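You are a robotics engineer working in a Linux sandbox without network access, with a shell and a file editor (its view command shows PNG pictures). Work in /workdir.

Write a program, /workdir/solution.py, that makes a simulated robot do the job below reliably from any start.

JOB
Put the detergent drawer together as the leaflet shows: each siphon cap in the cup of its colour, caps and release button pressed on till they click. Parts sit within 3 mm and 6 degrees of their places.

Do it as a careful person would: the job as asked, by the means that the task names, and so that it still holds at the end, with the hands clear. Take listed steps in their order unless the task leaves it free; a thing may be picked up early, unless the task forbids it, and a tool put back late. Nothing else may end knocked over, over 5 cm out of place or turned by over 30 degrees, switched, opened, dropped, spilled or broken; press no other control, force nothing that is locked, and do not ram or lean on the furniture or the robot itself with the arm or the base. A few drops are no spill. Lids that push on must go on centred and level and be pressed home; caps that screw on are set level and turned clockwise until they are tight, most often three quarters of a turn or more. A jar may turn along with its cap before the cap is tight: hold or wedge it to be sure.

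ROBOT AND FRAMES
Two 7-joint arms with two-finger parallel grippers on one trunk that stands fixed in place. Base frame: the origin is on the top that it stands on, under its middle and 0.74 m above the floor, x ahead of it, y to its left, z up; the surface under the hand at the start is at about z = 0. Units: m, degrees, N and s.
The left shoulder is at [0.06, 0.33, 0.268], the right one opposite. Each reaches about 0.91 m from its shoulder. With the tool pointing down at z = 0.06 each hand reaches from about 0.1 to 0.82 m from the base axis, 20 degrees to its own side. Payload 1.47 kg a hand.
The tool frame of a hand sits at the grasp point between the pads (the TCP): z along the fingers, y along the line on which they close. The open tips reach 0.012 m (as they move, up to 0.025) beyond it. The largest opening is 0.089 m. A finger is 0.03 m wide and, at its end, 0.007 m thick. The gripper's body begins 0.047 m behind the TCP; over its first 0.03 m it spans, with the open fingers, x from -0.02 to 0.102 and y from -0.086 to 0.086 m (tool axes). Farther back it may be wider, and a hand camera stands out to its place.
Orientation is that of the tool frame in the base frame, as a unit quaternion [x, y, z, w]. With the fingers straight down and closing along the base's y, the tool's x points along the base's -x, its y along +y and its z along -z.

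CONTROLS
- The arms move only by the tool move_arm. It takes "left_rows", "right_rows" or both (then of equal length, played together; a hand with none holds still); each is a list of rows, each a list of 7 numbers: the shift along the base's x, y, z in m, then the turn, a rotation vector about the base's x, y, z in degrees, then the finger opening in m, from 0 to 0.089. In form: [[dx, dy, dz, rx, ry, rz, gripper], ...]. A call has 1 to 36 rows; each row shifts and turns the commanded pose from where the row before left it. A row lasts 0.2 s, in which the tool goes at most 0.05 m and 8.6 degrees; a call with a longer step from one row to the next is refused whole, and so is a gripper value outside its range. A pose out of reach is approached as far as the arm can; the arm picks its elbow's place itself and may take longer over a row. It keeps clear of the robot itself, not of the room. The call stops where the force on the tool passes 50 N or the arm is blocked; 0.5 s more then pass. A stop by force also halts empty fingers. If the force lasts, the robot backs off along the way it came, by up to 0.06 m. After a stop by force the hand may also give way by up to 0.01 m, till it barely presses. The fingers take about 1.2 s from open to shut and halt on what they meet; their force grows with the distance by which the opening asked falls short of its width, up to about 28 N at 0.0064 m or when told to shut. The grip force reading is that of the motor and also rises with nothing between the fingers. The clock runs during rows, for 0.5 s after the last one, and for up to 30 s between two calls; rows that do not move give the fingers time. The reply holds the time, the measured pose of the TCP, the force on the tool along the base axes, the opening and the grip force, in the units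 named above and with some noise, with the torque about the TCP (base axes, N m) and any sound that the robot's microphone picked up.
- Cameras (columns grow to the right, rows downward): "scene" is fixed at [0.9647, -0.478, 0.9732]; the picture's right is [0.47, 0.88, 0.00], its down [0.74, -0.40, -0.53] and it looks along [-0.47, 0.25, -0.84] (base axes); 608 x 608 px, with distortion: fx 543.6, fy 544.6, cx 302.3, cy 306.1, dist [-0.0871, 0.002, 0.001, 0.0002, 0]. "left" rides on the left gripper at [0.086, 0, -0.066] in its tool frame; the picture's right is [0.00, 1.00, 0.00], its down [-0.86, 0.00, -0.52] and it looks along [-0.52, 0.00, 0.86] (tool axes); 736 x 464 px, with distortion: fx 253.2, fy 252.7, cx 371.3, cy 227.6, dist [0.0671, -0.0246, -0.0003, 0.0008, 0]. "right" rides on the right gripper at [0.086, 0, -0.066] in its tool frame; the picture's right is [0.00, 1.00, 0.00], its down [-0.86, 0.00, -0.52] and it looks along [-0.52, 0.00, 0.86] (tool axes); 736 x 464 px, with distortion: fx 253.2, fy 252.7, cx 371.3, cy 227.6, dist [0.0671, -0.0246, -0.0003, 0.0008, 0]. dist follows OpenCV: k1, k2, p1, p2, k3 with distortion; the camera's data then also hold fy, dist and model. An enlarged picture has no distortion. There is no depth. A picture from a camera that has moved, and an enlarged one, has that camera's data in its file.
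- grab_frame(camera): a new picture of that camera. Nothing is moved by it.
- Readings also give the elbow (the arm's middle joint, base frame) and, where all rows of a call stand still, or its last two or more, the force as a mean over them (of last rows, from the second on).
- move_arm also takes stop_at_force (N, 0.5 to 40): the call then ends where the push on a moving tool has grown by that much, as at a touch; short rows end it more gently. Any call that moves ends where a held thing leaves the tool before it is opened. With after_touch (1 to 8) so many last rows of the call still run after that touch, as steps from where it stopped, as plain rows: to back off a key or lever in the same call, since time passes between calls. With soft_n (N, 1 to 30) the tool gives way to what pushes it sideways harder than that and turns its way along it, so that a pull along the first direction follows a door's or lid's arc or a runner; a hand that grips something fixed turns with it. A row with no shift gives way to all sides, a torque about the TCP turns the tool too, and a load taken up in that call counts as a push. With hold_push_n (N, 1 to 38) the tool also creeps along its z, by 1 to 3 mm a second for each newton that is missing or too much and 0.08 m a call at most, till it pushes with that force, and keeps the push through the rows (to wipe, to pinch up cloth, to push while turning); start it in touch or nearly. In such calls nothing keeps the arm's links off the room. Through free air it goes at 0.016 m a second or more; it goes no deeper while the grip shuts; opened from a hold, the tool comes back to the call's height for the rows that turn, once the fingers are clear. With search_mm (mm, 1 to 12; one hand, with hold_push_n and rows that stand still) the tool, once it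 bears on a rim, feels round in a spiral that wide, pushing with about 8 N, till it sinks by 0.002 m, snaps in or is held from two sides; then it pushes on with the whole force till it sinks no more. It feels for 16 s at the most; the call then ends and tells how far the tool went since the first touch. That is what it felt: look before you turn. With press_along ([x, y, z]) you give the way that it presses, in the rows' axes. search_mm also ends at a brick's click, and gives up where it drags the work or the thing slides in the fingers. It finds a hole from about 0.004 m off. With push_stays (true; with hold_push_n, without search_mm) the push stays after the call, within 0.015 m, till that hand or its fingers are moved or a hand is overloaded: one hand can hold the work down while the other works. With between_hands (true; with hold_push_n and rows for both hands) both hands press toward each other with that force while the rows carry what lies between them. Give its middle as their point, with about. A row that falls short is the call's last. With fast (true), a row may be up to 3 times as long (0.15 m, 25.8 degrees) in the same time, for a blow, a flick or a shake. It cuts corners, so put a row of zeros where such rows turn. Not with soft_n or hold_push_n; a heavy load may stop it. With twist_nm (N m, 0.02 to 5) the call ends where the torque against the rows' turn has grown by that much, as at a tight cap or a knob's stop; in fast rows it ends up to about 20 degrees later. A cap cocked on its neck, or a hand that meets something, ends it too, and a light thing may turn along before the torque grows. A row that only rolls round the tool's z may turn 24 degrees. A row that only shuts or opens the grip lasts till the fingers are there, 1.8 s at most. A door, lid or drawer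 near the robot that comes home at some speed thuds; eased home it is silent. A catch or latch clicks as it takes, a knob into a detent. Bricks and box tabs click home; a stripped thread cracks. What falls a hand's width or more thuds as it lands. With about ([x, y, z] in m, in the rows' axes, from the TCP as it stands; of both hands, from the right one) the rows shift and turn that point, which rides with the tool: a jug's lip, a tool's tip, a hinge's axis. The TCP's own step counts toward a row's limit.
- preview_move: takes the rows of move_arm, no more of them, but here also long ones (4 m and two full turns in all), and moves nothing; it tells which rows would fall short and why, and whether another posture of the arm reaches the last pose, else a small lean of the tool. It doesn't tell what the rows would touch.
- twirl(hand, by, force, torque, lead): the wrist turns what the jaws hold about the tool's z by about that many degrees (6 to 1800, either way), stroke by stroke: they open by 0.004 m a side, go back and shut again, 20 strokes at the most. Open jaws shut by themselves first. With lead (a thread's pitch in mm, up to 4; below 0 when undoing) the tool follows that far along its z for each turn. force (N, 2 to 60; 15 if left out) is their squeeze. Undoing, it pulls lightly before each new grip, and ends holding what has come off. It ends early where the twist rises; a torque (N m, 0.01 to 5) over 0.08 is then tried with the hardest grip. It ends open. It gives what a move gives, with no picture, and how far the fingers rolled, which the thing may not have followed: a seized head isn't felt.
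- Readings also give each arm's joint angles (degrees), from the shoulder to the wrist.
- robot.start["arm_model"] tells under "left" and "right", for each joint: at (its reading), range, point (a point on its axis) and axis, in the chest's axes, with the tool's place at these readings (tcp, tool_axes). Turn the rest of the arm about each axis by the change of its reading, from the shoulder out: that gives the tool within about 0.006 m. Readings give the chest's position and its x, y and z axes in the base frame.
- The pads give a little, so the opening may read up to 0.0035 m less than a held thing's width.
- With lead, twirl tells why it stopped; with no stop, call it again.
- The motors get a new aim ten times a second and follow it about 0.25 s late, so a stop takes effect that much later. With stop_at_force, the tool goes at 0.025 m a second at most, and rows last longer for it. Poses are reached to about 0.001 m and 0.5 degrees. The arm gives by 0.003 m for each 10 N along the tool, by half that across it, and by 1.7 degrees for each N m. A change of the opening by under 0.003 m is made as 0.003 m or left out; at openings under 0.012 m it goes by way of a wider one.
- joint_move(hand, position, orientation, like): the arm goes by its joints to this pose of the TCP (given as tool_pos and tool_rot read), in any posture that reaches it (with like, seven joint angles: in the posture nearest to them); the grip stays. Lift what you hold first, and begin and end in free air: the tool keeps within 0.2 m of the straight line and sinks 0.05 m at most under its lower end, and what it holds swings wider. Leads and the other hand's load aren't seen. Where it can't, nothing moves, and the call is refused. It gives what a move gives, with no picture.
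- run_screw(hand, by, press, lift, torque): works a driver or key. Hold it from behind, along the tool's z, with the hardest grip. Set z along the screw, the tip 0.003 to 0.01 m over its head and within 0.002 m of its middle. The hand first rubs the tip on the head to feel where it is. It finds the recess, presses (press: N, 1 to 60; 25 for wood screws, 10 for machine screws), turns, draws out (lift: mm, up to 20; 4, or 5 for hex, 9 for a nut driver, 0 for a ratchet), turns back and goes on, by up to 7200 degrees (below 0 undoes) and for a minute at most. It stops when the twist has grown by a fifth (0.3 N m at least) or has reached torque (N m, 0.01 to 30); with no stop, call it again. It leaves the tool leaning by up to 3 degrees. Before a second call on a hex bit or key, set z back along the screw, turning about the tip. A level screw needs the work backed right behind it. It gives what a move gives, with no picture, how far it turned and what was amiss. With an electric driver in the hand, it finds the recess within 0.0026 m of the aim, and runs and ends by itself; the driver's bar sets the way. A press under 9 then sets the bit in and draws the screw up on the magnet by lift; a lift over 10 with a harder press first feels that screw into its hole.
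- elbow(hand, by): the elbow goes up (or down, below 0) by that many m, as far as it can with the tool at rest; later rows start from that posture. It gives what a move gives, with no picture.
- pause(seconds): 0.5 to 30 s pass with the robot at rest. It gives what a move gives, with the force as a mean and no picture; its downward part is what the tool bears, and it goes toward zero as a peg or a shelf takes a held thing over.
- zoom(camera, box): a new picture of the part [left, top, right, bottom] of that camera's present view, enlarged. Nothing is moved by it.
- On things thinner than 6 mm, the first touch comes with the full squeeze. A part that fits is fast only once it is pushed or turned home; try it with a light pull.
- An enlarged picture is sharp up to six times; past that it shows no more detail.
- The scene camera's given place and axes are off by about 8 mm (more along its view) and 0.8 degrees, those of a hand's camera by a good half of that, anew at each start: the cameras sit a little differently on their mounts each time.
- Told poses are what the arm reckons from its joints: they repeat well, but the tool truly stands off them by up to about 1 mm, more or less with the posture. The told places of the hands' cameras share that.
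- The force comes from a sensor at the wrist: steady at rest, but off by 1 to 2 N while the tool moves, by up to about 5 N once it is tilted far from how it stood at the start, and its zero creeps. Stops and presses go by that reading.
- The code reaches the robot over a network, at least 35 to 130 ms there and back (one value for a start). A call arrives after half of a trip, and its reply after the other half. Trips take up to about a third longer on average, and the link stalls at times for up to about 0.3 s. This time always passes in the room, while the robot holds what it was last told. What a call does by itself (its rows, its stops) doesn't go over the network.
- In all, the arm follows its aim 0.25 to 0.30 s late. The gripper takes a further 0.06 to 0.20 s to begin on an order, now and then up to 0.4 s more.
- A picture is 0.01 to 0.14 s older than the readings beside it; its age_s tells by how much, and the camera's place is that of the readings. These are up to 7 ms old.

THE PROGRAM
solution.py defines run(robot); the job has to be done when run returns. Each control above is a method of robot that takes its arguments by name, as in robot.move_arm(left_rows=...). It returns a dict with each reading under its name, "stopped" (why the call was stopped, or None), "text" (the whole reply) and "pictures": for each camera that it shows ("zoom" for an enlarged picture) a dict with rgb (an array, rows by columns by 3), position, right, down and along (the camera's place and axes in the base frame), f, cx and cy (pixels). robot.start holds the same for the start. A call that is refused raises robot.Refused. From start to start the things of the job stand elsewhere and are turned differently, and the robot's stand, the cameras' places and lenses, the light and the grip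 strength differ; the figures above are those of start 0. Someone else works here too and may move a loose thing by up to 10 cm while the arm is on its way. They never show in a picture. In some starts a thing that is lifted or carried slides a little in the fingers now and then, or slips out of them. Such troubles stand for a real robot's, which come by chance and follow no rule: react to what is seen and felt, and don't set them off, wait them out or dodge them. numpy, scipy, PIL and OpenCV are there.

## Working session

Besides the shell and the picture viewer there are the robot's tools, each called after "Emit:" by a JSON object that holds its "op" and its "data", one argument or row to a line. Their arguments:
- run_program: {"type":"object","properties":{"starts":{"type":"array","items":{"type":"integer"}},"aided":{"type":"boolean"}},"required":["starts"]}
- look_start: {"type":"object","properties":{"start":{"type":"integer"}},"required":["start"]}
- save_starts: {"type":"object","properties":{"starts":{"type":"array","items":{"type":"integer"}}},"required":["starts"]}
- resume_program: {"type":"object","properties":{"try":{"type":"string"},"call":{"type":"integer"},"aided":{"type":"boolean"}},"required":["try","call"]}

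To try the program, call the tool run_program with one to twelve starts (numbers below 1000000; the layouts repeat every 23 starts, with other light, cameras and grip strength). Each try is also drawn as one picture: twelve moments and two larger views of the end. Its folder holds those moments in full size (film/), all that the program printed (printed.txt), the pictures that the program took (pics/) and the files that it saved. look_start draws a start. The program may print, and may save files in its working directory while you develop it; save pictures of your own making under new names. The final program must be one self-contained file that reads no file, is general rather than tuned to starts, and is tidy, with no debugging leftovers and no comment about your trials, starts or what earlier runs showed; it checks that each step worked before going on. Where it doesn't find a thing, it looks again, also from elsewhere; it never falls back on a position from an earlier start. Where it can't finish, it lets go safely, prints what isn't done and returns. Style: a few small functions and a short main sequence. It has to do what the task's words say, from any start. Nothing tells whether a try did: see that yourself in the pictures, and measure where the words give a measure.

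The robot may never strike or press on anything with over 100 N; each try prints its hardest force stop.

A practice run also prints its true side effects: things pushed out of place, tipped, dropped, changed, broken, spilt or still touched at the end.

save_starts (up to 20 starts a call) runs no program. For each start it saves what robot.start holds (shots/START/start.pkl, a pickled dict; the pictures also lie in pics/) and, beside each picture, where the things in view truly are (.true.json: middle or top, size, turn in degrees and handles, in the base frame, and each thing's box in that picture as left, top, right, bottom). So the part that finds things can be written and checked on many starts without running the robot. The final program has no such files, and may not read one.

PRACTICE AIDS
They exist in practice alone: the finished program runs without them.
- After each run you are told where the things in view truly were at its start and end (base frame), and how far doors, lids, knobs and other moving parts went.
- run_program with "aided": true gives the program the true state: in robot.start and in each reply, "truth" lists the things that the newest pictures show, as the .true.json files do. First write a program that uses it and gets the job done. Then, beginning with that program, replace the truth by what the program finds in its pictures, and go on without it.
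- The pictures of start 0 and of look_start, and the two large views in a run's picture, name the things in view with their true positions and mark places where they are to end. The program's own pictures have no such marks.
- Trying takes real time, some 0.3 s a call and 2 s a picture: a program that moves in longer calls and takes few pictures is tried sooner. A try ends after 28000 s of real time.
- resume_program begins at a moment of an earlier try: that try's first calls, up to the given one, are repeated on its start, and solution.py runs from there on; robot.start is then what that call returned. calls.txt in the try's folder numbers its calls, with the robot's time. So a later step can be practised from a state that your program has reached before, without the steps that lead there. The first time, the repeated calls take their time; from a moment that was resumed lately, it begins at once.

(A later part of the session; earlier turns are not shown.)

```bash
cd /workdir && cat src/c_vision.py
```

```text
# ---------------------------------------------------------------- seeing

# Colours are the logarithms of red and blue over green. HUES gives each strong colour's hue and least saturation.
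TABLE_TINT, BROWN, ASIDE = np.array([[.19, -.22], [2.25, -2.6], [.76, .65]])
HUES = {'blue': (137, .3), 'green': (-142, .35), 'red': (-2, .6), 'orange': (-63, .75)}
ON_TABLE = np.array([5, 5, .5, .3, .3, 6])
LEAFLET_LEAN = pose(turn=-30 * X)
LEAFLET = as_boxes([(-210, 210, 0, 150, 0, 305)])
Fit = namedtuple('Fit', 'T quality evidence')


class View:
    """An undistorted picture with its camera's pose. Its colours are taken relative to the table's."""

    def __init__(self, picture, mount, cast):
        self.told = pose(1000 * np.asarray(picture['position']))
        self.told[:3, :3] = np.transpose([picture['right'], picture['down'], picture['along']])
        self.T = self.told @ mount
        self.focal, self.middle = picture['f'], np.array([picture['cx'], picture['cy']])
        self.rgb = cv2.GaussianBlur(picture['rgb'].astype('f4'), (0, 0), .8)
        self.size = np.array(self.rgb.shape[1::-1])
        self.chroma = np.log((self.rgb[..., ::2] + 4) / (self.rgb[..., 1:2] + 4))
        self.cast, self.colours = cast, {}
        self.clear = np.ones(self.size[::-1], bool)

    def leave_out(self, solids):
        self.clear &= ~self.outline(solids)

    def project(self, points):
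        local = carry(inv(self.T), points)
        return self.focal * local[..., :2] / np.maximum(local[..., 2:], 5) + self.middle

    def on_level(self, pixel, height):
        """Where the pixel's ray comes down to that height."""
        ray = self.T[:3, :3] @ [*(pixel - self.middle) / self.focal, 1]
        return self.T[:3, 3] + ray * (height - self.T[2, 3]) / min(ray[2], -1e-3)

    def scale(self, point):
        return self.focal / max(5, carry(inv(self.T), point)[0, 2])

    def sample(self, image, pixels):
        """The image's values at the pixels; 0 beyond its border."""
        x, y = np.moveaxis(np.clip(np.rint(pixels), 0, self.size - 1).astype(int), -1, 0)
        return image[y, x] * (abs(pixels - self.size / 2) < self.size / 2 - 2).all(-1)

    def outline(self, solids):
        """The pixels that convex solids cover."""
        mask = np.zeros(self.size[::-1], 'u1')
        for points in solids:
            if carry(inv(self.T), points)[:, 2].max() > 20:
                cv2.fillConvexPoly(mask, cv2.convexHull(self.project(points).astype('i4')), 1)
        return mask > 0

    def shows(self, colour):
        """How far each pixel has a colour, from 0 to 1."""
        if colour not in self.colours:
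            chroma, lit = np.float32(self.chroma - self.cast), self.rgb.max(2)
            if colour == 'table':
                share = (lit > 30) & (abs(chroma @ BROWN - 1.2) < .55) & (abs(chroma @ ASIDE) < .065)
            elif colour == 'white':
                share = np.clip(1.25 - chroma @ BROWN / .7, 0, 1) * ((lit > 50) & (chroma @ BROWN > -.9) & (abs(chroma @ ASIDE) < .12))
            else:
                hue, least = HUES[colour]
                along = chroma @ pose(turn=hue * Z)[:2, 0]
                share = (lit > 25) & (along > least) & (along > .88 * norm(chroma))
            self.colours[colour] = np.float32(share)
        return self.colours[colour]

    def spots(self, colour):
        """The places of the patches of a colour, each with a vote that grows with the bare table round it."""
        _, labels, stats, middles = cv2.connectedComponentsWithStats(np.uint8((self.shows(colour) > .5) & self.clear))
        for label in np.flatnonzero(stats[1:, 4] > 12) + 1:
            place = self.on_level(middles[label], 18)
            if (700 if colour == 'white' else 80) < stats[label, 4] / self.scale(place) ** 2 < 40000 and norm(place[:2]) < 1150:
                near, far = (cv2.dilate(np.uint8(labels == label), np.ones((k, k))) for k in (7, 13))
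                border = (far > near) & self.clear
                yield [*place, .1 + self.shows('table')[border].sum() / (border.sum() + 20)]


def colour_cast(views):
    """A camera's colour cast, from the table's brown in its views."""
    chroma = np.vstack([view.chroma[view.clear & (view.rgb[..., 1] > 40)][::11] for view in views])
    chroma = chroma[(abs(chroma @ ASIDE) < .12) & (abs(chroma @ BROWN - 1.2) < 1)]
    brown = chroma[np.argsort(chroma @ BROWN)][int(.7 * len(chroma)):int(.95 * len(chroma))].mean(0)
    for _ in range(3):
        brown = np.average(chroma, 0, np.exp(-(norm(chroma - brown) / .05) ** 2) + 1e-12)
    return brown - TABLE_TINT


def likely_spots(views, colour):
    """The places where the views show patches of a colour, with their votes, the likeliest first."""
    spots = np.array([spot for view in views for spot in view.spots(colour)]).reshape(-1, 4)
    while len(spots):
        near = norm(spots[:, None, :2] - spots[:, :2]) < 40
        group = near[(near @ spots[:, 3]).argmax()]
        yield np.average(spots[group, :3], 0, spots[group, 3]), spots[group, 3].sum()
        spots = spots[~group]


def anneal(score, first, scatters, count=500):
    """Looks for the best-scoring row: keeps the best few and scatters new ones round them, ever more narrowly."""
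    rows = first
    for stage, scatter in enumerate(scatters):
        best = rows[np.argsort(-score(rows, stage))[:25]]
        rows = np.vstack([best, best[chance.integers(len(best), size=count)] + chance.normal(size=(count, len(scatter))) @ scatter])
    return rows[score(rows, len(scatters)).argmax()]


def find_leaflet(views):
    """The pose of the leaflet's foot: where a leaning white board with bare table round it fits all views."""
    along, up = np.linspace(-190, 190, 7), np.array([20, 70, 130])
    face = [(x, 0, z) for x in along for z in (6, 18, 110, 200, 280)] + [(s * x, 0, z) for s in (-1, 1) for x in (206, 196) for z in up]
    beside = [(s * x, 0, z) for s in (-1, 1) for x in (215, 228) for z in up]
    before = [(x, y, 0) for x in along for y in (-5, -16)]
    points = np.vstack([carry(LEAFLET_LEAN, np.array(face + beside)), before])
    weights = np.r_[np.ones(len(face)), np.full(len(beside), -2), np.full(len(before), -1.5)]
    signs = [(view.shows('white') - view.shows('table')) * view.clear for view in views]

    def score(rows, stage):
        placed = carry(pose(rows * [1, 1, 0], rows * Z), points)
        return sum(view.sample(sign, view.project(placed)) for view, sign in zip(views, signs)) @ weights

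    first = chance.uniform([0, -900, 0], [1000, 900, 360], (20000, 3))
    best = anneal(score, first, [np.diag([k, k, k / 3]) for k in (30, 20, 12, 8, 4, 2)], 1200)
    return pose(best * [1, 1, 0], best * Z)


def find_table(views, leaflet):
    """The table's frame, turned about as the leaflet is, and the box of its top in that frame."""
    signs = [(2 * view.shows('table') - 1) * view.clear for view in views]
    along, beside = np.linspace(-1, 1, 31)[:, None, None] * X, np.array([-45, -25, -10, 10, 25, 45])

    def border(frame, side, span, nearest):
        """How clearly the table ends on one side, and how far off."""
        distances = nearest + np.arange(0, 640, 8)
        points = carry(frame @ pose(turn=side * Z), span * along + (distances[:, None, None] + beside)[..., None] * Y)
        seen = sum(view.sample(sign, view.project(points)) for view, sign in zip(views, signs))
        scores = np.clip(seen, -2, 2).sum(1) @ -np.sign(beside)
        return scores.max(), distances[scores.argmax()]

    frames = leaflet @ pose(turn=np.arange(-30, 31, 1.5)[:, None] * Z)
    frame = max(frames, key=lambda T: border(T, 0, 650, 150)[0] + border(T, 180, 650, 250)[0])
    left, right, front, back = (border(frame, *side)[1] for side in ((90, 250, 400), (-90, 250, 400), (180, 650, 250), (0, 650, 150)))
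    return frame, as_boxes([(-left, right, -front, back, 0, 0)])


def guesses(view, thing, spot, others):
    """The resting poses near a spot whose silhouettes best match the patch of the thing's colour."""
    shrink = min(1, np.clip(thing.radius, 20, 45) / thing.radius / view.scale(spot))
    known = view.outline([carry(other.T, solid) for other in others for solid in other.solids
                          if other.colour == thing.colour and other not in thing.riders])
    share = view.shows(thing.colour)
    contrast = np.tanh(8 * (share - cv2.blur(share, (int(5 / shrink) * 2 + 1,) * 2)))
    signs = (share - .5 + contrast / 2) * (view.clear & ~known)
    half = int(1.5 * thing.radius * view.scale(spot) * shrink) + 6
    span = half + int((thing.radius / 2 + 45) * view.scale(spot) * shrink)
    pixel = view.project(spot)[0]
    signs = cv2.resize(signs, None, fx=shrink, fy=shrink, interpolation=cv2.INTER_AREA)
    signs = cv2.warpAffine(signs, np.c_[np.eye(2), span - ((pixel + .5) * shrink - .5)], (2 * span + 1,) * 2)
    found = []
    for rest, spin in itertools.product(thing.rests, spins(6 if thing.radius > 60 else 12)):
        centre = thing.centre(spin @ rest)
        T = pose(view.on_level(pixel, centre[2]) - centre) @ spin @ rest
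        shape = np.zeros((2 * half + 1,) * 2, 'u1')
        for solid in thing.solids:
            hull = cv2.convexHull(np.int32(((view.project(carry(T, solid)) - pixel) * shrink + half) * 8))
            cv2.fillConvexPoly(shape, hull, 1, shift=3)
        outer, inner = cv2.dilate(shape, np.ones((7, 7))) - shape, shape - cv2.erode(shape, np.ones((7, 7)))
        match = cv2.matchTemplate(signs, np.float32(shape / shape.sum() + inner / inner.sum() - 2 * outer / outer.sum()) / 4, cv2.TM_CCORR)
        _, score, _, at = cv2.minMaxLoc(match)
        found.append((score, pose(view.on_level(pixel + (np.array(at) + half - span) / shrink, centre[2]) - centre) @ spin @ rest))
    found.sort(key=lambda entry: -entry[0])
    chosen = []
    for score, T in found:
        if score > max(.2, found[0][0] - .15) and len(chosen) < 12 and all(thing.apart(T, old) > .45 * thing.radius for old in chosen):
            chosen.append(T)
    return chosen


class Edges:
    """A thing's edges as they should show in a view, and the picture's own edges across them."""

    def __init__(self, view, thing, T, others):
        self.view, self.thing, self.others = view, thing, others
        self.place(T)

    def place(self, T):
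        view = self.view
        eye = view.T[:3, 3]
        points, tangents, normals, outline = self.thing.edges_seen(carry(inv(T), eye)[0])
        points = carry(T, points)
        shown = view.sample(view.clear, view.project(points))
        for other in self.others:
            back = inv(T @ inv(self.thing.T) @ other.T if other in self.thing.riders else other.T)
            shown &= ~hidden(carry(back, points), carry(back, eye)[0], other.cores).any(1)
        self.share = shown.mean()
        self.points = points[shown]
        self.pixels = view.project(self.points)
        stretch = view.project(self.points + tangents[shown] @ T[:3, :3].T) - self.pixels
        self.along, self.weights = unit(stretch), norm(stretch) * np.where(outline[shown], 1, .5)
        self.across = self.along[:, ::-1] * [1, -1]
        outward = view.project(self.points + normals[shown] @ T[:3, :3].T) - self.pixels
        self.across *= np.where((outward * self.across).sum(1) < 0, -1, 1)[:, None]

    def slopes(self, about):
        """How far each point moves across its edge, in pixels, for a shift and a turn of the thing."""
        view = self.view
        depth = carry(inv(view.T), self.points)[:, 2:]
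        slope = np.c_[view.focal * self.across, -((self.pixels - view.middle) * self.across).sum(1)] / depth @ view.T[:3, :3].T
        return np.c_[slope, np.radians(np.cross(self.points - about, slope))]

    def peaks(self, reach):
        """The strength and the exact offset of the picture's edges within reach pixels of each point."""
        offsets = np.arange(-reach - 4, reach + 5)
        line = self.pixels[:, None] + self.across[:, None] * offsets[:, None]

        def read(image, aside):
            return cv2.remap(image, np.float32(line + aside * self.along[:, None]), None, cv2.INTER_LINEAR, borderMode=cv2.BORDER_REPLICATE)

        colour = sum(read(self.view.rgb, aside) for aside in (-2, 0, 2)) / 3
        rise = norm(colour[:, 4:-2] - colour[:, 2:-4]) * 90 / (colour[:, 3:-3].max(2) + 40)
        before, here, after = rise[:, :-2], rise[:, 1:-1], rise[:, 2:]
        strength = np.clip((here - 1.5) / (here + 2), 0, 1) * (here >= before) * (here > after)
        exact = offsets[4:-4] + np.clip((before - after) / np.minimum(2 * (before + after - 2 * here), -1e-6), -.5, .5)
        coloured = np.minimum(1, 2 * read(self.view.shows(self.thing.colour), 0))
        return strength * (.4 + .6 * np.maximum(coloured[:, 1:-7], coloured[:, 3:-5])), exact


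def fit(view, thing, T, spread, others=(), axes=np.eye(3)):
    """Moves the thing's model from pose T onto the picture's edges.

    spread tells how far T may be off in shift and turn along the axes. The answer holds the pose, the share of the
    model's edges that was found, and the evidence: the length found, less the length missed.
    """
    start, about, state = T, thing.centre(T), np.zeros(6)
    basis = np.kron(np.eye(2), axes) * spread
    close = max(1.2, .3 * view.scale(about))
    edges = Edges(view, thing, T, others)
    for search in (1, .3, 0, 0, 0):
        if len(edges.points) < 15:
            return Fit(start, 0, -np.inf)
        J, weights = edges.slopes(thing.centre(T)) @ basis, edges.weights / edges.weights.sum()
        reach = int(np.clip(2.5 * search * norm(J).max(), 3 * close, 110))
        strength, offsets = edges.peaks(reach)
        rows = np.arange(len(J))
        if search:
            widths = np.geomspace(max(close, reach / 9), close, 5)
            blurred = [np.minimum(1, 2.5 * w * cv2.GaussianBlur(np.float32(strength), (6 * int(w) + 3, 1), w)) for w in widths]
            scatters = [np.linalg.cholesky(inv(np.eye(6) * 4 + J.T * weights @ J / w ** 2)).T for w in widths[:-1]]

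            def score(steps, stage):
                found = blurred[stage][rows, np.clip(np.rint(steps @ J.T) + reach, 0, 2 * reach).astype(int)]
                return found @ weights - .004 * ((state + steps) ** 2).sum(1)

            step = anneal(score, search * chance.normal(size=(1200, 6)) * chance.random((1200, 1)) ** .3, scatters, 300)
        else:
            nearest = (strength * np.exp(-(offsets / (2 * close)) ** 2)).argmax(1)
            strength, offsets, step = strength[rows, nearest], offsets[rows, nearest], np.zeros(6)
            for _ in range(4):
                trust = 200 / close ** 2 * weights * strength / (1 + (1.5 * (offsets - J @ step) / close) ** 2)
                step = np.linalg.solve(J.T * trust @ J + np.eye(6), J.T * trust @ offsets - state)
            quality = weights @ (np.minimum(1, 2 * strength) * (abs(offsets - J @ step) < close))
        state += step
        T = moved(start, *(basis @ state).reshape(2, 3), about)
        edges.place(T)
    return Fit(T, quality * min(1, edges.share / .3), (2 * quality - 1) * edges.weights.sum() / view.scale(about))


def recognise(view, thing, spot, spread, others):
    """The fitted poses of the thing near a spot with their qualities, best first."""
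    fits = [fit(view, thing, T, spread, others) for T in guesses(view, thing, spot, others)]
    return sorted(fits, key=lambda found: -found.evidence)
```

```bash
cd /workdir && cat src/d_scene.py
```

```text
# ---------------------------------------------------------------- knowing where things are

class Bench:
    """The table with its things, the arm that works there, and the ways of looking at them."""

    def __init__(self, robot):
        self.robot = robot
        self.arm, self.idle = Arm(robot, 'left'), Arm(robot, 'right')
        self.arm.other, self.idle.other = self.idle, self.arm
        self.drawer, self.block = make_drawer(), make_block()
        self.parts = make_parts(self.drawer)
        self.things = [self.drawer, self.block, *self.parts]
        self.leaflet, self.table, self.overview = None, None, []
        self.scene_box = [0, 0, *robot.start['pictures']['scene']['rgb'].shape[1::-1]]
        self.spread = np.array([8, 8, 5, 1, 1, 6])

    def others(self, thing):
        return [other for other in self.things if other.known and other is not thing]

    def leaflet_solids(self):
        if self.leaflet is None:
            return []
        return [carry(self.leaflet, np.array([(x, y, z) for x in (-218, 218) for y, z in ((-6, 0), (150, 275), (215, 0))]))]

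    def view(self, points=None, arm=None, with_leaflet=False):
        """A hand camera's picture, enlarged to just hold the points."""
        arm = arm or self.arm
        focal, centre, size = arm.lens
        middle, half = size / 2, size / 2
        if points is not None:
            local = carry(inv(arm.T @ CAMERA @ arm.mount), points)
            pixels = np.clip(1.02 * focal * local[:, :2] / np.maximum(local[:, 2:], 5) + centre, 0, size)
            half = size / 2 * np.clip(((np.ptp(pixels, axis=0) + 12) / size).max(), 1 / 6, 1)
            middle = np.clip((pixels.min(0) + pixels.max(0)) / 2, half, size - half)
        box = np.clip([middle - half, middle + half], 0, size).ravel().tolist()
        view = View(self.robot.zoom(camera=arm.side, box=box)['pictures']['zoom'], arm.mount, arm.cast)
        arm.T = view.told @ inv(CAMERA)
        arm.bias = arm.T[:3, 3] - arm.told
        if arm.load:
            arm.load.T = arm.T @ arm.grip
        view.leave_out(arm.solids(.7)[:-3] + arm.other.solids(6) + ([] if with_leaflet else self.leaflet_solids()))
        return view

    def view_of(self, *things, margin=6):
        return self.view(np.vstack([carry(thing.T, corners(thing.outer + [0 * Z, [margin] * 3])) for thing in things]))

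    def scene_view(self):
        view = View(self.robot.zoom(camera='scene', box=self.scene_box)['pictures']['zoom'], np.eye(4), 0)
        view.leave_out(self.arm.solids(12) + self.idle.solids(12) + self.leaflet_solids())
        view.cast = colour_cast([view])
        return view

    def in_sight(self, tools, postures, spot):
        """Whether the camera, at each tool pose, has a free line to the spot."""
        arm, eyes = self.arm, (tools @ CAMERA)[:, :3, 3]
        line = spot + np.linspace(.1, .8, 8)[:, None] * (eyes - spot)[:, None]
        fixed, own = arm.fixed_balls(), arm.balls(arm.frames(postures))[:, arm.link < 4]
        gaps = [(norm(line[:, :, None] - fixed[:, :3]) - fixed[:, 3]).min((1, 2)),
                (norm(line[:, :, None] - own[:, None]) - arm.radii[arm.link < 4]).min((1, 2)),
                *[ball_gap(carry(inv(T), line), 0, solid) for T, solid in arm.room]]
        return np.min(gaps, 0) > 20

    def has_view(self, spot):
        arm = self.arm
        x, y, depth = carry(inv(arm.T @ CAMERA), spot)[0]
        ray = (arm.T @ CAMERA)[:3, 3] - spot
        return (abs(x) < .9 * depth and -.65 * depth < y < .1 * depth and norm(ray) < 520 and ray[2] > .7 * norm(ray)
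                and self.in_sight(arm.T[None], arm.q, spot)[0])

    def face(self, spot, distance, heading=None):
        """Points the hand at a spot from above; with a heading, so that the camera stands about on that side."""
        leans = np.vstack([pose()[None], *[spins(60) @ pose(turn=lean * X) @ inv(spins(60)) for lean in (20, 40)]])
        tools = (pose(spot) @ leans[:, None] @ spins(45) @ DOWN @ pose(-distance * Z)).reshape(-1, 4, 4)
        postures, cost = self.arm.reach(tools, self.arm.boxes())
        cost += 4 * (1 + tools[:, 2, 2]) + np.where(self.in_sight(tools, postures, spot), 0, 5)
        if heading is not None:
            cost -= 3 * tools[:, :3, 0] @ pose(turn=heading * Z)[:3, 0]
        cost[carry(tools, corners(self.arm.boxes()))[..., 2].min(1) < HEADROOM] = np.inf
        if np.isinf(cost.min()):
            raise Setback('no view of that place')
        self.arm.travel(postures[cost.argmin()])

    def heading(self):
        return np.degrees(np.arctan2(self.arm.T[1, 0], self.arm.T[0, 0]))

    def survey(self):
        """Looks all round with both hands raised, and finds the leaflet and the side on which the work lies."""
        arms = self.arm, self.idle
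        turns = [115 * np.sign(arm.q[6]) * arm.signs[6] * Z for arm in arms]
        views = {arm: [] for arm in arms}
        for step in range(3):
            rows = {}
            for arm, turn in zip(arms, turns):
                rows.update(arm.rows(0 * Z, turn, 5) if step else arm.rows((450 - arm.T[2, 3]) * Z, 0 * Z, 5))
            reply = self.robot.move_arm(**rows)
            for arm in arms:
                arm.read(reply)
            for arm in arms:
                views[arm].append(self.view(arm=arm))
        for arm in arms:
            arm.cast = colour_cast(views[arm])
            for view in views[arm]:
                view.cast = arm.cast
        self.overview = [self.scene_view(), *views[self.arm], *views[self.idle]]
        self.leaflet = find_leaflet(self.overview)
        for view in self.overview:
            view.leave_out(self.leaflet_solids())
        self.table = find_table(self.overview, self.leaflet)
        self.fence()
        spots = [(*spot, vote) for colour in HUES for spot, vote in likely_spots(self.overview, colour) if self.inside(spot) > 0]
        if sum(y * vote for _, y, _, vote in spots) < 0:
            self.arm, self.idle = self.idle, self.arm
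        self.park(np.array(spots))
        return views[self.arm]

    def inside(self, spots):
        """How far the spots lie within the table's edges."""
        frame, ((middle, half),) = self.table
        return (half - abs(carry(inv(frame), spots) - middle))[:, :2].min(1)

    def fence(self):
        """Tells the arms where the leaflet, the wall behind the table and the neighbouring benches are."""
        frame, top = self.table
        (left, *_), (right, back, _) = corners(top)[[0, -1]]
        walls = as_boxes([(-3000, 3000, back - 30, 3000, 0, 3000), (-3000, left - 250, -3000, 3000, 0, 3000),
                          (right + 250, 3000, -3000, 3000, 0, 3000)])
        self.arm.room = self.idle.room = [(self.leaflet @ LEAFLET_LEAN, LEAFLET), (frame, walls)]

    def measure_leaflet(self):
        """Corrects the leaflet's place from close by."""
        board = Thing('leaflet', 'white', [(-210, 210, 0, 2, 0, 305, 0)])
        self.face(carry(self.leaflet, -40 * Y)[0], 300)
        found = fit(self.view(with_leaflet=True), board, self.leaflet @ LEAFLET_LEAN, ON_TABLE * [2, 2, 1, 1, 1, .5], self.others(None))
        if found.quality > .6:
            self.leaflet = found.T @ inv(LEAFLET_LEAN)
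            self.fence()

    def park(self, spots):
        """Draws the idle arm in over its own foot, turned away from the work."""
        idle = self.idle
        tools = (pose(idle.base) @ spins(20)[:, None] @ pose([200, 0, 380]) @ spins(90) @ DOWN).reshape(-1, 4, 4)
        postures, cost = idle.reach(tools, idle.boxes())
        cost += 2 * np.exp(-abs(idle.clearance(postures, idle.boxes())) / 40) + 2 * (postures[:, 5] < 0)
        cost += np.exp((400 - norm(tools[:, None, :2, 3] - spots[:, :2])) / 100) @ spots[:, 3] / spots[:, 3].mean()
        idle.travel(postures[cost.argmin()])

    def calibrate(self):
        """Finds how the camera truly sits on the hand, from the drawer as it shows from four sides."""
        drawer, arm, start = self.drawer, self.arm, self.heading()
        marks, sightings = corners(drawer.outer), []
        for heading in start + np.arange(1, 5) * 90:
            self.face(drawer.centre(), 170, heading)
            view = self.view_of(drawer, margin=18)
            found = fit(view, drawer, drawer.T, np.array([8, 8, 6, 2, 2, 3]))
            if found.quality < .7:
                drawer.known = False
                raise Setback('the drawer is not where it was')
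            sightings.append((view.told, carry(inv(view.T) @ found.T, marks)))

        def errors(x):
            placed = carry(pose(x[6:9], x[9] * Z), marks)
            return np.concatenate([*[(carry(told @ pose(x[:3], x[3:6]), seen) - placed).ravel() for told, seen in sightings],
                                   x[:3] / 10, x[3:6], x[8:9] * 3])

        x = least_squares(errors, [0] * 6 + [*drawer.T[:2, 3], 0, np.degrees(np.arctan2(drawer.T[1, 0], drawer.T[0, 0]))]).x
        drawer.known = abs(errors(x)[:-7]).max() < 3
        if not drawer.known:
            raise Setback('the views of the drawer disagree')
        arm.mount, self.spread = pose(x[:3], x[3:6]), ON_TABLE
        drawer.seen_at(pose(x[6:9], x[9] * Z))

    def identify(self, things, spot):
        """Tries which of the things lies at a spot, and how. Returns that thing, if any, and whether its pose is beyond doubt."""
        reach = max(thing.radius for thing in things) + 15
        view = self.view(spot + CORNERS * [reach, reach, 15] * .8)
        fits = [(found, thing) for thing in things for found in recognise(view, thing, spot, self.spread, self.others(thing))]
        best, thing = max(fits, key=lambda entry: entry[0].evidence, default=(None, None))
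        if best is None or best.quality < .62:
            return None, False
        thing.seen_at(best.T)
        rivals = [found.evidence for found, other in fits if other is not thing or thing.apart(found.T, best.T) > thing.radius / 3]
        return thing, best.evidence > max(rivals, default=0) + 10

    def explained(self, spot, colour):
        """Whether a patch of colour belongs to a known thing or lies off the table."""
        return self.inside(spot)[0] < 0 or any(
            ball_gap(carry(inv(thing.T), spot), 0, thing.outer) < 20 for thing in self.others(None) if thing.colour == colour)

    def find(self, things):
        """Finds those of the things that are not known: at their last places, by the overview, then by looking round."""
        for lap in range(6):
            for colour in dict.fromkeys(thing.colour for thing in things):
                last = [thing.centre() * [1, 1, 0] + 18 * Z for thing in things if thing.colour == colour and thing.T is not None and not lap]
                spots = [spot for spot, _ in likely_spots(self.overview, colour) if not self.explained(spot, colour)]
                for spot in (last + spots)[:5 + 2 * lap]:
                    missing = [thing for thing in things if thing.colour == colour and not thing.known]
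                    if missing and not self.explained(spot, colour):
                        try:
                            if lap > 1 or not self.has_view(spot):
                                self.face(spot, 260, self.heading() + 90 if lap > 1 else None)
                            self.identify(missing, spot)
                        except Setback:
                            continue
            if all(thing.known for thing in things):
                return
            self.look_round(next(thing for thing in things if not thing.known), lap)
        raise Setback('not found: ' + ', '.join(thing.name for thing in things if not thing.known))

    def look_round(self, thing, lap):
        """Takes a new overview, from over the thing's last place at first, and from farther off in later laps."""
        middle = np.append(self.arm.base[:2] / 2 + [280, 0], 0) if thing.T is None else thing.centre() * [1, 1, 0]
        self.overview = []
        for turn in (0, 180):
            heading = self.heading() + turn + 60 * lap
            self.face(middle + (lap > 1) * 150 * pose(turn=heading * Z)[:3, 0], 330, heading)
            self.overview.append(self.view())
        self.overview.append(self.scene_view())

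    def look(self, thing):
        """Makes sure of a thing's pose from close by, from other sides too while it is in doubt."""
        for turn in (0, 90, 90):
            if turn:
                self.face(thing.centre(), 110, self.heading() + turn)
            seen, sure = self.identify([thing], thing.centre())
            if not seen:
                thing.known = False
                raise Setback(f'the {thing.name} is not where it was')
            if sure:
                return

    def track(self, thing, view=None, spread=None):
        """Corrects a known thing's pose by a picture. Tells whether it was seen there."""
        found = fit(view or self.view_of(thing), thing, thing.T, self.spread * .6 if spread is None else spread, self.others(thing))
        if found.quality > .62:
            thing.seen_at(found.T)
        return found.quality > .62

    def track_load(self, view):
        """Measures how the part sits in the fingers."""
        arm, part = self.arm, self.arm.load
        for spread in ([1, .7, 2, 1, 2, 1], [5, 1.5, 6, 3, 10, 3], [10, 2, 10, 4, 25, 4]):
            found = fit(view, part, part.T, np.array(spread), self.others(part), arm.T[:3, :3])
            if found.quality > .7:
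                part.T, arm.grip = found.T, inv(arm.T) @ found.T
                return
        raise Setback(f'the {part.name} is not seen in the fingers')

    def take_stock(self):
        """Gets to know the leaflet, the camera and the places of all things."""
        views = self.survey()
        for _ in range(4):
            self.find([self.drawer])
            try:
                self.calibrate()
                break
            except Setback as setback:
                print(setback)
        for view in views:
            view.T = view.told @ self.arm.mount
        self.measure_leaflet()
        self.find(self.parts)
        divider, flap = self.parts[:2]
        self.block.seen_at(flap.T @ pose([0, 22 * np.sign(carry(inv(flap.T), divider.centre())[0, 1]), -8]))
        flap.riders = [self.block]
```

```bash
cd /workdir && cat src/e_plan.py src/f_job.py
```

```text
# ---------------------------------------------------------------- planning

PLAY = 8
REGRASP = 2
Grasp = namedtuple('Grasp', 'tool width cost')


def grasps_of(part):
    """The ways to hold a part: the tool's poses in the part's frame, the widths, and costs for a poor hold."""
    found = []
    for axis, box in part.handles:
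        middle, half = as_boxes([box])[0]
        width, face = 2 * half[axis], np.where(np.arange(3) == axis, 0, half)
        patch = np.unique(np.array(list(itertools.product(np.linspace(-.93, .93, 14), repeat=3))) * face, axis=0)
        upright = pose(turn=[-90 * Z, 0 * Z, 90 * X][axis]) @ spins(180)[:, None] @ spins(15, Y)
        turns, depth, aside = (np.array(column) for column in zip(*itertools.product(
            upright.reshape(-1, 4, 4), range(3, 19, 2), range(-12, 13, 4))))
        tip = fingertip(width)
        tools = turns @ pose(np.c_[aside, 0 * depth, depth - tip - abs(turns[:, :3, 2]) @ face])
        local = carry(inv(tools), patch)
        area = ((abs(local[..., 0]) < 15.5) & (abs(local[..., 2] - tip + 19) < 18.5)).mean(1) * 4 * face[face > 0].prod()
        tools = pose(middle) @ tools
        free = box_gap(hand_boxes(width, min(89, width + PLAY)), tools, part.boxes) > .25
        found += [Grasp(tool, width, 12 / np.sqrt(a) + abs(x) / 40) for tool, a, x in zip(tools[free], area[free], aside[free]) if a > 9]
    return Grasp(*map(np.array, zip(*found)))


class Planner:
    """Weighs the ways to bring one part to its seat. All costs are infinite for what cannot be done."""

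    def __init__(self, bench, part):
        self.bench, self.part, self.grasps = bench, part, grasps_of(part)
        self.twins = part.twins[::15] if len(part.twins) > 2 else part.twins
        self.onward = self.direct = self.stand_cost = None

    def lean_cost(self, tools, boxes):
        """The cost of the tool's lean, on a bare table."""
        lean = np.degrees(np.arccos(np.clip(-tools[:, 2, 2], -1, 1)))
        lowest = (tools[:, None, 2, :3] * boxes[:, 0] - abs(tools[:, None, 2, :3]) * boxes[:, 1]).sum(2).min(1) + tools[:, 2, 3]
        return np.where((lean < 52) & (lowest > .6), (lean / 45) ** 2 + lean / 60 + (90 * tools[:, 2, 1]) ** 2 / 100, np.inf)

    def crowd_cost(self, tools, boxes):
        """The cost of coming near the other things."""
        gap = np.full(len(tools), 50.)
        for other in self.bench.others(self.part):
            local = inv(other.T) @ tools
            near = np.flatnonzero(box_gap(boxes, local, other.outer) < 12) if norm(local[:, :3, 3]).min() < 350 else []
            if len(near):
                gap[near] = np.minimum(gap[near], box_gap(boxes, local[near], other.boxes))
        return np.where(gap > .8, 1 / np.maximum(gap, .8), np.inf)

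    def place_cost(self, tools, boxes):
        cost = self.lean_cost(tools, boxes)
        live = np.isfinite(cost)
        if live.any():
            cost[live] += self.crowd_cost(tools[live], boxes)
        return cost

    def by_width(self, cost_of, tools, which):
        """A cost for the tool poses of the grasps numbered in which, each with the hand opened for that grasp."""
        cost, widths = np.empty(len(tools)), self.grasps.width[which]
        for width in np.unique(widths):
            cost[widths == width] = cost_of(tools[widths == width], hand_boxes(width, min(89, width + PLAY)))
        return cost

    def reach(self, tools, boxes, under=45):
        return self.bench.arm.reach(tools, boxes, HEADROOM + under - tools[:, 2, 3].clip(max=HEADROOM + under - 1))

    def reach_cost(self, tools, boxes):
        """The cost of the arm's posture; nearly equal poses are worked out only once."""
        keys = np.round(tools[:, :3].reshape(len(tools), -1) / ([.1, .1, .1, 25] * 3))
        _, first, back = np.unique(keys, axis=0, return_index=True, return_inverse=True)
        return self.reach(tools[first], boxes)[1][back.ravel()]

    def release_heights(self, tools, boxes):
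        """For tool poses that seat the part: how high over them the fingers have room to let go, and the cost."""
        heights = np.arange(0, self.part.drop + 1, 3)
        cost = np.array([self.place_cost(raised(tools, height), boxes) + height / 8 for height in heights])
        return heights[cost.argmin(0)], cost.min(0) + 2 * self.lean_cost(raised(tools, 50), boxes)

    def pairs(self, T, cost):
        """The tool poses of the grasps with a finite cost, for all twins of the part's pose T; and the grasps' numbers."""
        which = np.flatnonzero(np.isfinite(cost))
        return (T @ self.twins[:, None] @ self.grasps.tool[which]).reshape(-1, 4, 4), np.tile(which, len(self.twins))

    def look_ahead(self):
        """Works out what it costs to seat the part from each grasp on, directly or by way of set-downs."""
        grasps, part, every = self.grasps, self.part, np.arange(len(self.grasps.cost))
        steep = -grasps.tool[:, 2, 2] > (.99 if part.stands[0][2, 2] > .99 else .7)
        tools, which = self.pairs(part.home(), np.where(steep, 0, np.inf))
        cost = self.by_width(lambda *args: self.release_heights(*args)[1], tools, which)
        live = np.isfinite(cost)
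        if live.any():
            cost[live] += self.by_width(self.reach_cost, raised(tools[live], 9), which[live])
        self.direct = np.full(len(every), np.inf)
        np.minimum.at(self.direct, which, cost)
        ease = np.array([self.by_width(self.lean_cost, stand @ grasps.tool, every) for stand in part.stands])
        self.onward = self.direct
        for _ in range(4):
            self.stand_cost = (ease + grasps.cost + self.onward).min(1)
            self.onward = np.minimum(self.direct, (ease + self.stand_cost[:, None]).min(0) + REGRASP)
        self.next_stand = (ease + self.stand_cost[:, None]).argmin(0)

    def best_pick(self, T):
        """The best grasp on the part at pose T: its cost to the end, its number and the tool's pose."""
        tools, which = self.pairs(T, self.onward)
        cost = self.by_width(self.lean_cost, tools, which) + (self.grasps.cost + self.onward)[which]
        best = np.inf, None, None
        order = np.argsort(cost)[:np.isfinite(cost).sum()]
        for chunk in (order[k:k + 150] for k in range(0, len(order), 150)):
            if cost[chunk[0]] + 1 > best[0]:
                break
            total = cost[chunk] + self.by_width(self.crowd_cost, tools[chunk], which[chunk])
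            chunk, total = chunk[np.isfinite(total)], total[np.isfinite(total)]
            if len(chunk):
                total += self.by_width(self.reach_cost, tools[chunk], which[chunk])
                if total.min() < best[0]:
                    best = total.min(), which[chunk[total.argmin()]], tools[chunk[total.argmin()]]
        return best

    def best_seating(self):
        """For the part as it is held: the posture over the seat and the height at which to let go, or None."""
        arm, part = self.bench.arm, self.part
        tools = part.home() @ self.twins @ inv(arm.grip)
        boxes = hand_boxes(arm.width, arm.width + PLAY)
        heights, cost = self.release_heights(tools, boxes)
        postures, reach_cost = arm.reach(raised(tools, heights), arm.boxes(), HEADROOM - part.home()[2, 3] - heights)
        best = (cost + reach_cost).argmin()
        return (postures[best], heights[best]) if np.isfinite(cost + reach_cost)[best] else None

    def free_spots(self):
        """A few roomy places on the table that lie well within the arm's reach."""
        bench = self.bench
        spots = np.array(list(itertools.product(range(0, 800, 25), range(-800, 800, 25), [0])), float)
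        spots = spots[bench.inside(spots) > self.part.radius + 100]
        solids = [(other.T, other.outer) for other in bench.others(self.part)] + bench.arm.room
        room = np.min([ball_gap(carry(inv(T), spots[:, None] + 15 * Z), 0, boxes) for T, boxes in solids], 0)
        room = np.minimum(room, norm(spots) - 100)
        score = np.minimum(room, self.part.radius + 80) - np.maximum(0, abs(norm(spots - bench.arm.base) - 400) - 80) / 2
        score -= norm(spots - self.part.centre()) / 25
        for _ in range(8):
            best = score.argmax()
            yield spots[best]
            score[norm(spots - spots[best]) < 60] = -np.inf

    def best_set_down(self, number):
        """For the part as it is held: the posture over a place from which it can be taken well, and its pose there."""
        arm, part, index = self.bench.arm, self.part, self.next_stand[number]
        stand = part.stands[index]
        stand = pose(-part.centre(stand) * [1, 1, 0]) @ stand
        best = np.inf, None, None
        for rank, spot in enumerate(self.free_spots()):
            poses = pose(spot) @ spins(30) @ stand
            tools = poses @ inv(arm.grip)
            boxes = np.vstack([hand_boxes(arm.width, min(89, arm.width + PLAY)), arm.boxes()[-1:]])
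            postures, cost = arm.reach(tools, boxes, HEADROOM)
            cost += 5 * self.crowd_cost(tools, boxes + [0 * Z, [4, 4, 0]]) + rank / 5
            for k in np.argsort(cost)[:np.isfinite(cost).sum()]:
                total = cost[k] + min(self.best_pick(poses[k])[0], 99)
                if total < best[0]:
                    best = total, postures[k], poses[k]
                if best[0] < self.stand_cost[index] + 3.5:
                    return best[1:]
        if best[1] is None:
            raise Setback(f'no place to put the {part.name} down')
        return best[1:]


# ---------------------------------------------------------------- handling

TOUCH = 5
IN_PLACE = 2.3


def approach(bench, planner):
    """Brings the hand over the part and makes sure of the part's pose. Returns the grasp's number and the tool's pose."""
    arm, part = bench.arm, planner.part
    for attempt in range(4):
        planner.look_ahead()
        cost, number, tool = planner.best_pick(part.T)
        if np.isinf(cost):
            raise Setback(f'no way to take the {part.name}')
        width, planned = planner.grasps.width[number], part.T
        postures, cost = planner.reach(tool[None], hand_boxes(width, min(89, width + PLAY)))
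        if np.isinf(cost[0]):
            planner.grasps.cost[number] += 3
            continue
        arm.travel(postures[0])
        if arm.width < 60:
            arm.open_to(70)
        bench.look(part)
        if part.apart(planned, part.T) < 4:
            return number, part.twin(part.T, planned) @ inv(planned) @ tool
    raise Setback(f'the {part.name} does not stay where it was seen')


def pick_up(bench, planner):
    """Takes the part and lifts it. Returns the grasp's number."""
    arm, part = bench.arm, planner.part
    number, tool = approach(bench, planner)
    width, grip = planner.grasps.width[number], inv(planner.grasps.tool[number])
    part.T = tool @ grip
    planner.grasps.cost[number] += .2
    arm.open_to(width + PLAY)
    clear = carry(part.T, corners(part.outer))[:, 2].max() - carry(tool, corners(arm.boxes()[:2]))[:, 2].min() + 8
    arm.move(raised(tool, clear), 100)
    before = part.T
    if not bench.track(part) or part.apart(before, part.T) > 4:
        part.known = False
        raise Setback(f'the {part.name} is not where it was')
    tool = part.twin(part.T, before) @ inv(grip)
    arm.move(raised(tool, clear))
    if not arm.move(tool, 25, stop_at_force=TOUCH) and norm(difference(arm.T, tool)[0]) > 2:
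        raise Setback(f'the hand met something on its way to the {part.name}')
    arm.open_to(0)
    if not -4 < arm.width - width < 2.5 or arm.width < .6:
        raise Setback(f'the fingers missed the {part.name}')
    arm.load, arm.grip, part.riders = part, grip, []
    arm.move(raised(arm.T, 20), 40)
    arm.rise()
    bench.track_load(bench.view_of(part))
    return number


def let_go(arm):
    """Opens the fingers a little and draws them straight up."""
    arm.load = None
    arm.open_to(arm.width + PLAY)
    arm.move(raised(arm.T, 20), 50)
    arm.rise()


def set_down(bench, planner, number):
    """Puts the held part on a free place, so that it can be taken anew."""
    arm, part = bench.arm, planner.part
    posture, target = planner.best_set_down(number)
    arm.travel(posture)
    for height in (12, 4):
        bench.track_load(bench.view_of(part))
        arm.move(raised(part.twin(target, part.T) @ inv(arm.grip), height), 80)
    arm.move(raised(arm.T, -6), 4, stop_at_force=3)
    let_go(arm)


def line_up(bench, part, height):
    """Holds the part exactly over its seat, by sight of both."""
    arm, drawer = bench.arm, bench.drawer
    for _ in range(4):
        before = drawer.T
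        if not bench.track(drawer) or drawer.apart(before, drawer.T) > 6:
            drawer.known = False
            raise Setback('the drawer is not where it was')
        view = bench.view_of(part, *[part.host] * (part.host is not drawer))
        if part.host is not drawer:
            bench.track(part.host, view, np.array([1, 1, .2, .2, .2, 1]))
        bench.track_load(view)
        target = raised(part.twin(part.home(), part.T), height)
        if part.apart(part.T, target) < .6:
            break
        arm.move(target @ inv(arm.grip), 80)
    return target @ inv(arm.grip)


def insert(bench, part, posture, height):
    """Lowers the held part into its seat and lets go there."""
    arm = bench.arm
    arm.travel(posture)
    for miss in ([0, 0], [0, 0], [.6, 0], [-.6, 0], [0, .6], [0, -.6]):
        above = line_up(bench, part, part.entry + 5)
        above = pose(arm.T[:3, :3] @ [*miss, 0] * [1, 1, 0]) @ above
        arm.move(above)
        seat = raised(above, height - part.entry - 5)
        if arm.move(raised(above, -11), 6, stop_at_force=TOUCH):
            arm.move(seat, 12, stop_at_force=TOUCH + 2)
        if arm.T[2, 3] - seat[2, 3] < (10 if part.clicks else 3):
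            return let_go(arm)
        arm.move(raised(arm.T, above[2, 3] - arm.T[2, 3]), 40)
    raise Setback(f'the {part.name} does not go in')


def press(bench, planner, force):
    """Presses on the part's top with the shut fingertips. Tells whether that made a click."""
    arm, part = bench.arm, planner.part
    tops = np.array([carry(part.T, middle + half * Z)[0] for middle, half in as_boxes([box for _, box in part.handles])])
    top = tops[tops[:, 2].argmax()]
    tools = pose(top + fingertip(0) * Z) @ spins(15) @ DOWN
    boxes = hand_boxes(0, 0)
    postures, cost = planner.reach(tools, boxes)
    cost += planner.crowd_cost(raised(tools, part.home()[2, 3] - part.T[2, 3]), boxes)
    if np.isinf(cost.min()):
        raise Setback(f'no way to press the {part.name}')
    arm.travel(postures[cost.argmin()])
    arm.open_to(0)
    tool = tools[cost.argmin()]
    arm.move(raised(tool, 6), 80)
    arm.move(raised(tool, part.home()[2, 3] - part.T[2, 3] - 16), 5, stop_at_force=force)
    clicked = 'click' in arm.text
    arm.move(raised(arm.T, 20), 50)
    arm.rise()
    return clicked


def misfit(bench, part):
    """How far the part is from its seat, as it shows beside the drawer."""
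    if not bench.track(bench.drawer):
        bench.drawer.known = False
        raise Setback('the drawer is not where it was')
    if not bench.track(part, spread=np.array([1, 1, 3, 1.5, 1.5, 1.5])):
        part.known = False
        raise Setback(f'the {part.name} is not where it was put')
    return part.apart(part.T, part.home())


def fit_part(bench, part):
    """Works on one part till it is seen in its seat. Tells whether that came about."""
    arm, planner, number = bench.arm, Planner(bench, part), None
    for _ in range(14):
        try:
            bench.find([bench.drawer, part])
            if not arm.load and norm(part.centre() - part.centre(part.home())) < 12:
                if part.clicks or misfit(bench, part) > IN_PLACE:
                    press(bench, planner, 40 if part.clicks else 10)
                if misfit(bench, part) < IN_PLACE:
                    bench.drawer.riders.append(part)
                    return True
            if not arm.load:
                number = pick_up(bench, planner)
            seating = planner.best_seating() if planner.direct[number] < planner.onward[number] + .5 else None
            if seating:
                insert(bench, part, *seating)
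            else:
                planner.grasps.cost[number] += 2 * (planner.direct[number] < planner.onward[number] + .5)
                set_down(bench, planner, number)
        except Setback as setback:
            print(f'{part.name}: {setback}')
            recover(bench, part)
    return False


def recover(bench, part):
    """Gets the hand clear after a setback, and gives up a part that is no longer in the fingers."""
    arm = bench.arm
    if arm.load and arm.width < .6 or not arm.load:
        arm.load, part.known = None, False
        arm.open_to(arm.width + PLAY)
    arm.rise()


def run(robot):
    bench = Bench(robot)
    bench.take_stock()
    for part in bench.parts:
        if not fit_part(bench, part):
            print('not done:', part.name)
            break
    bench.arm.move(raised(bench.arm.T, 80))
```

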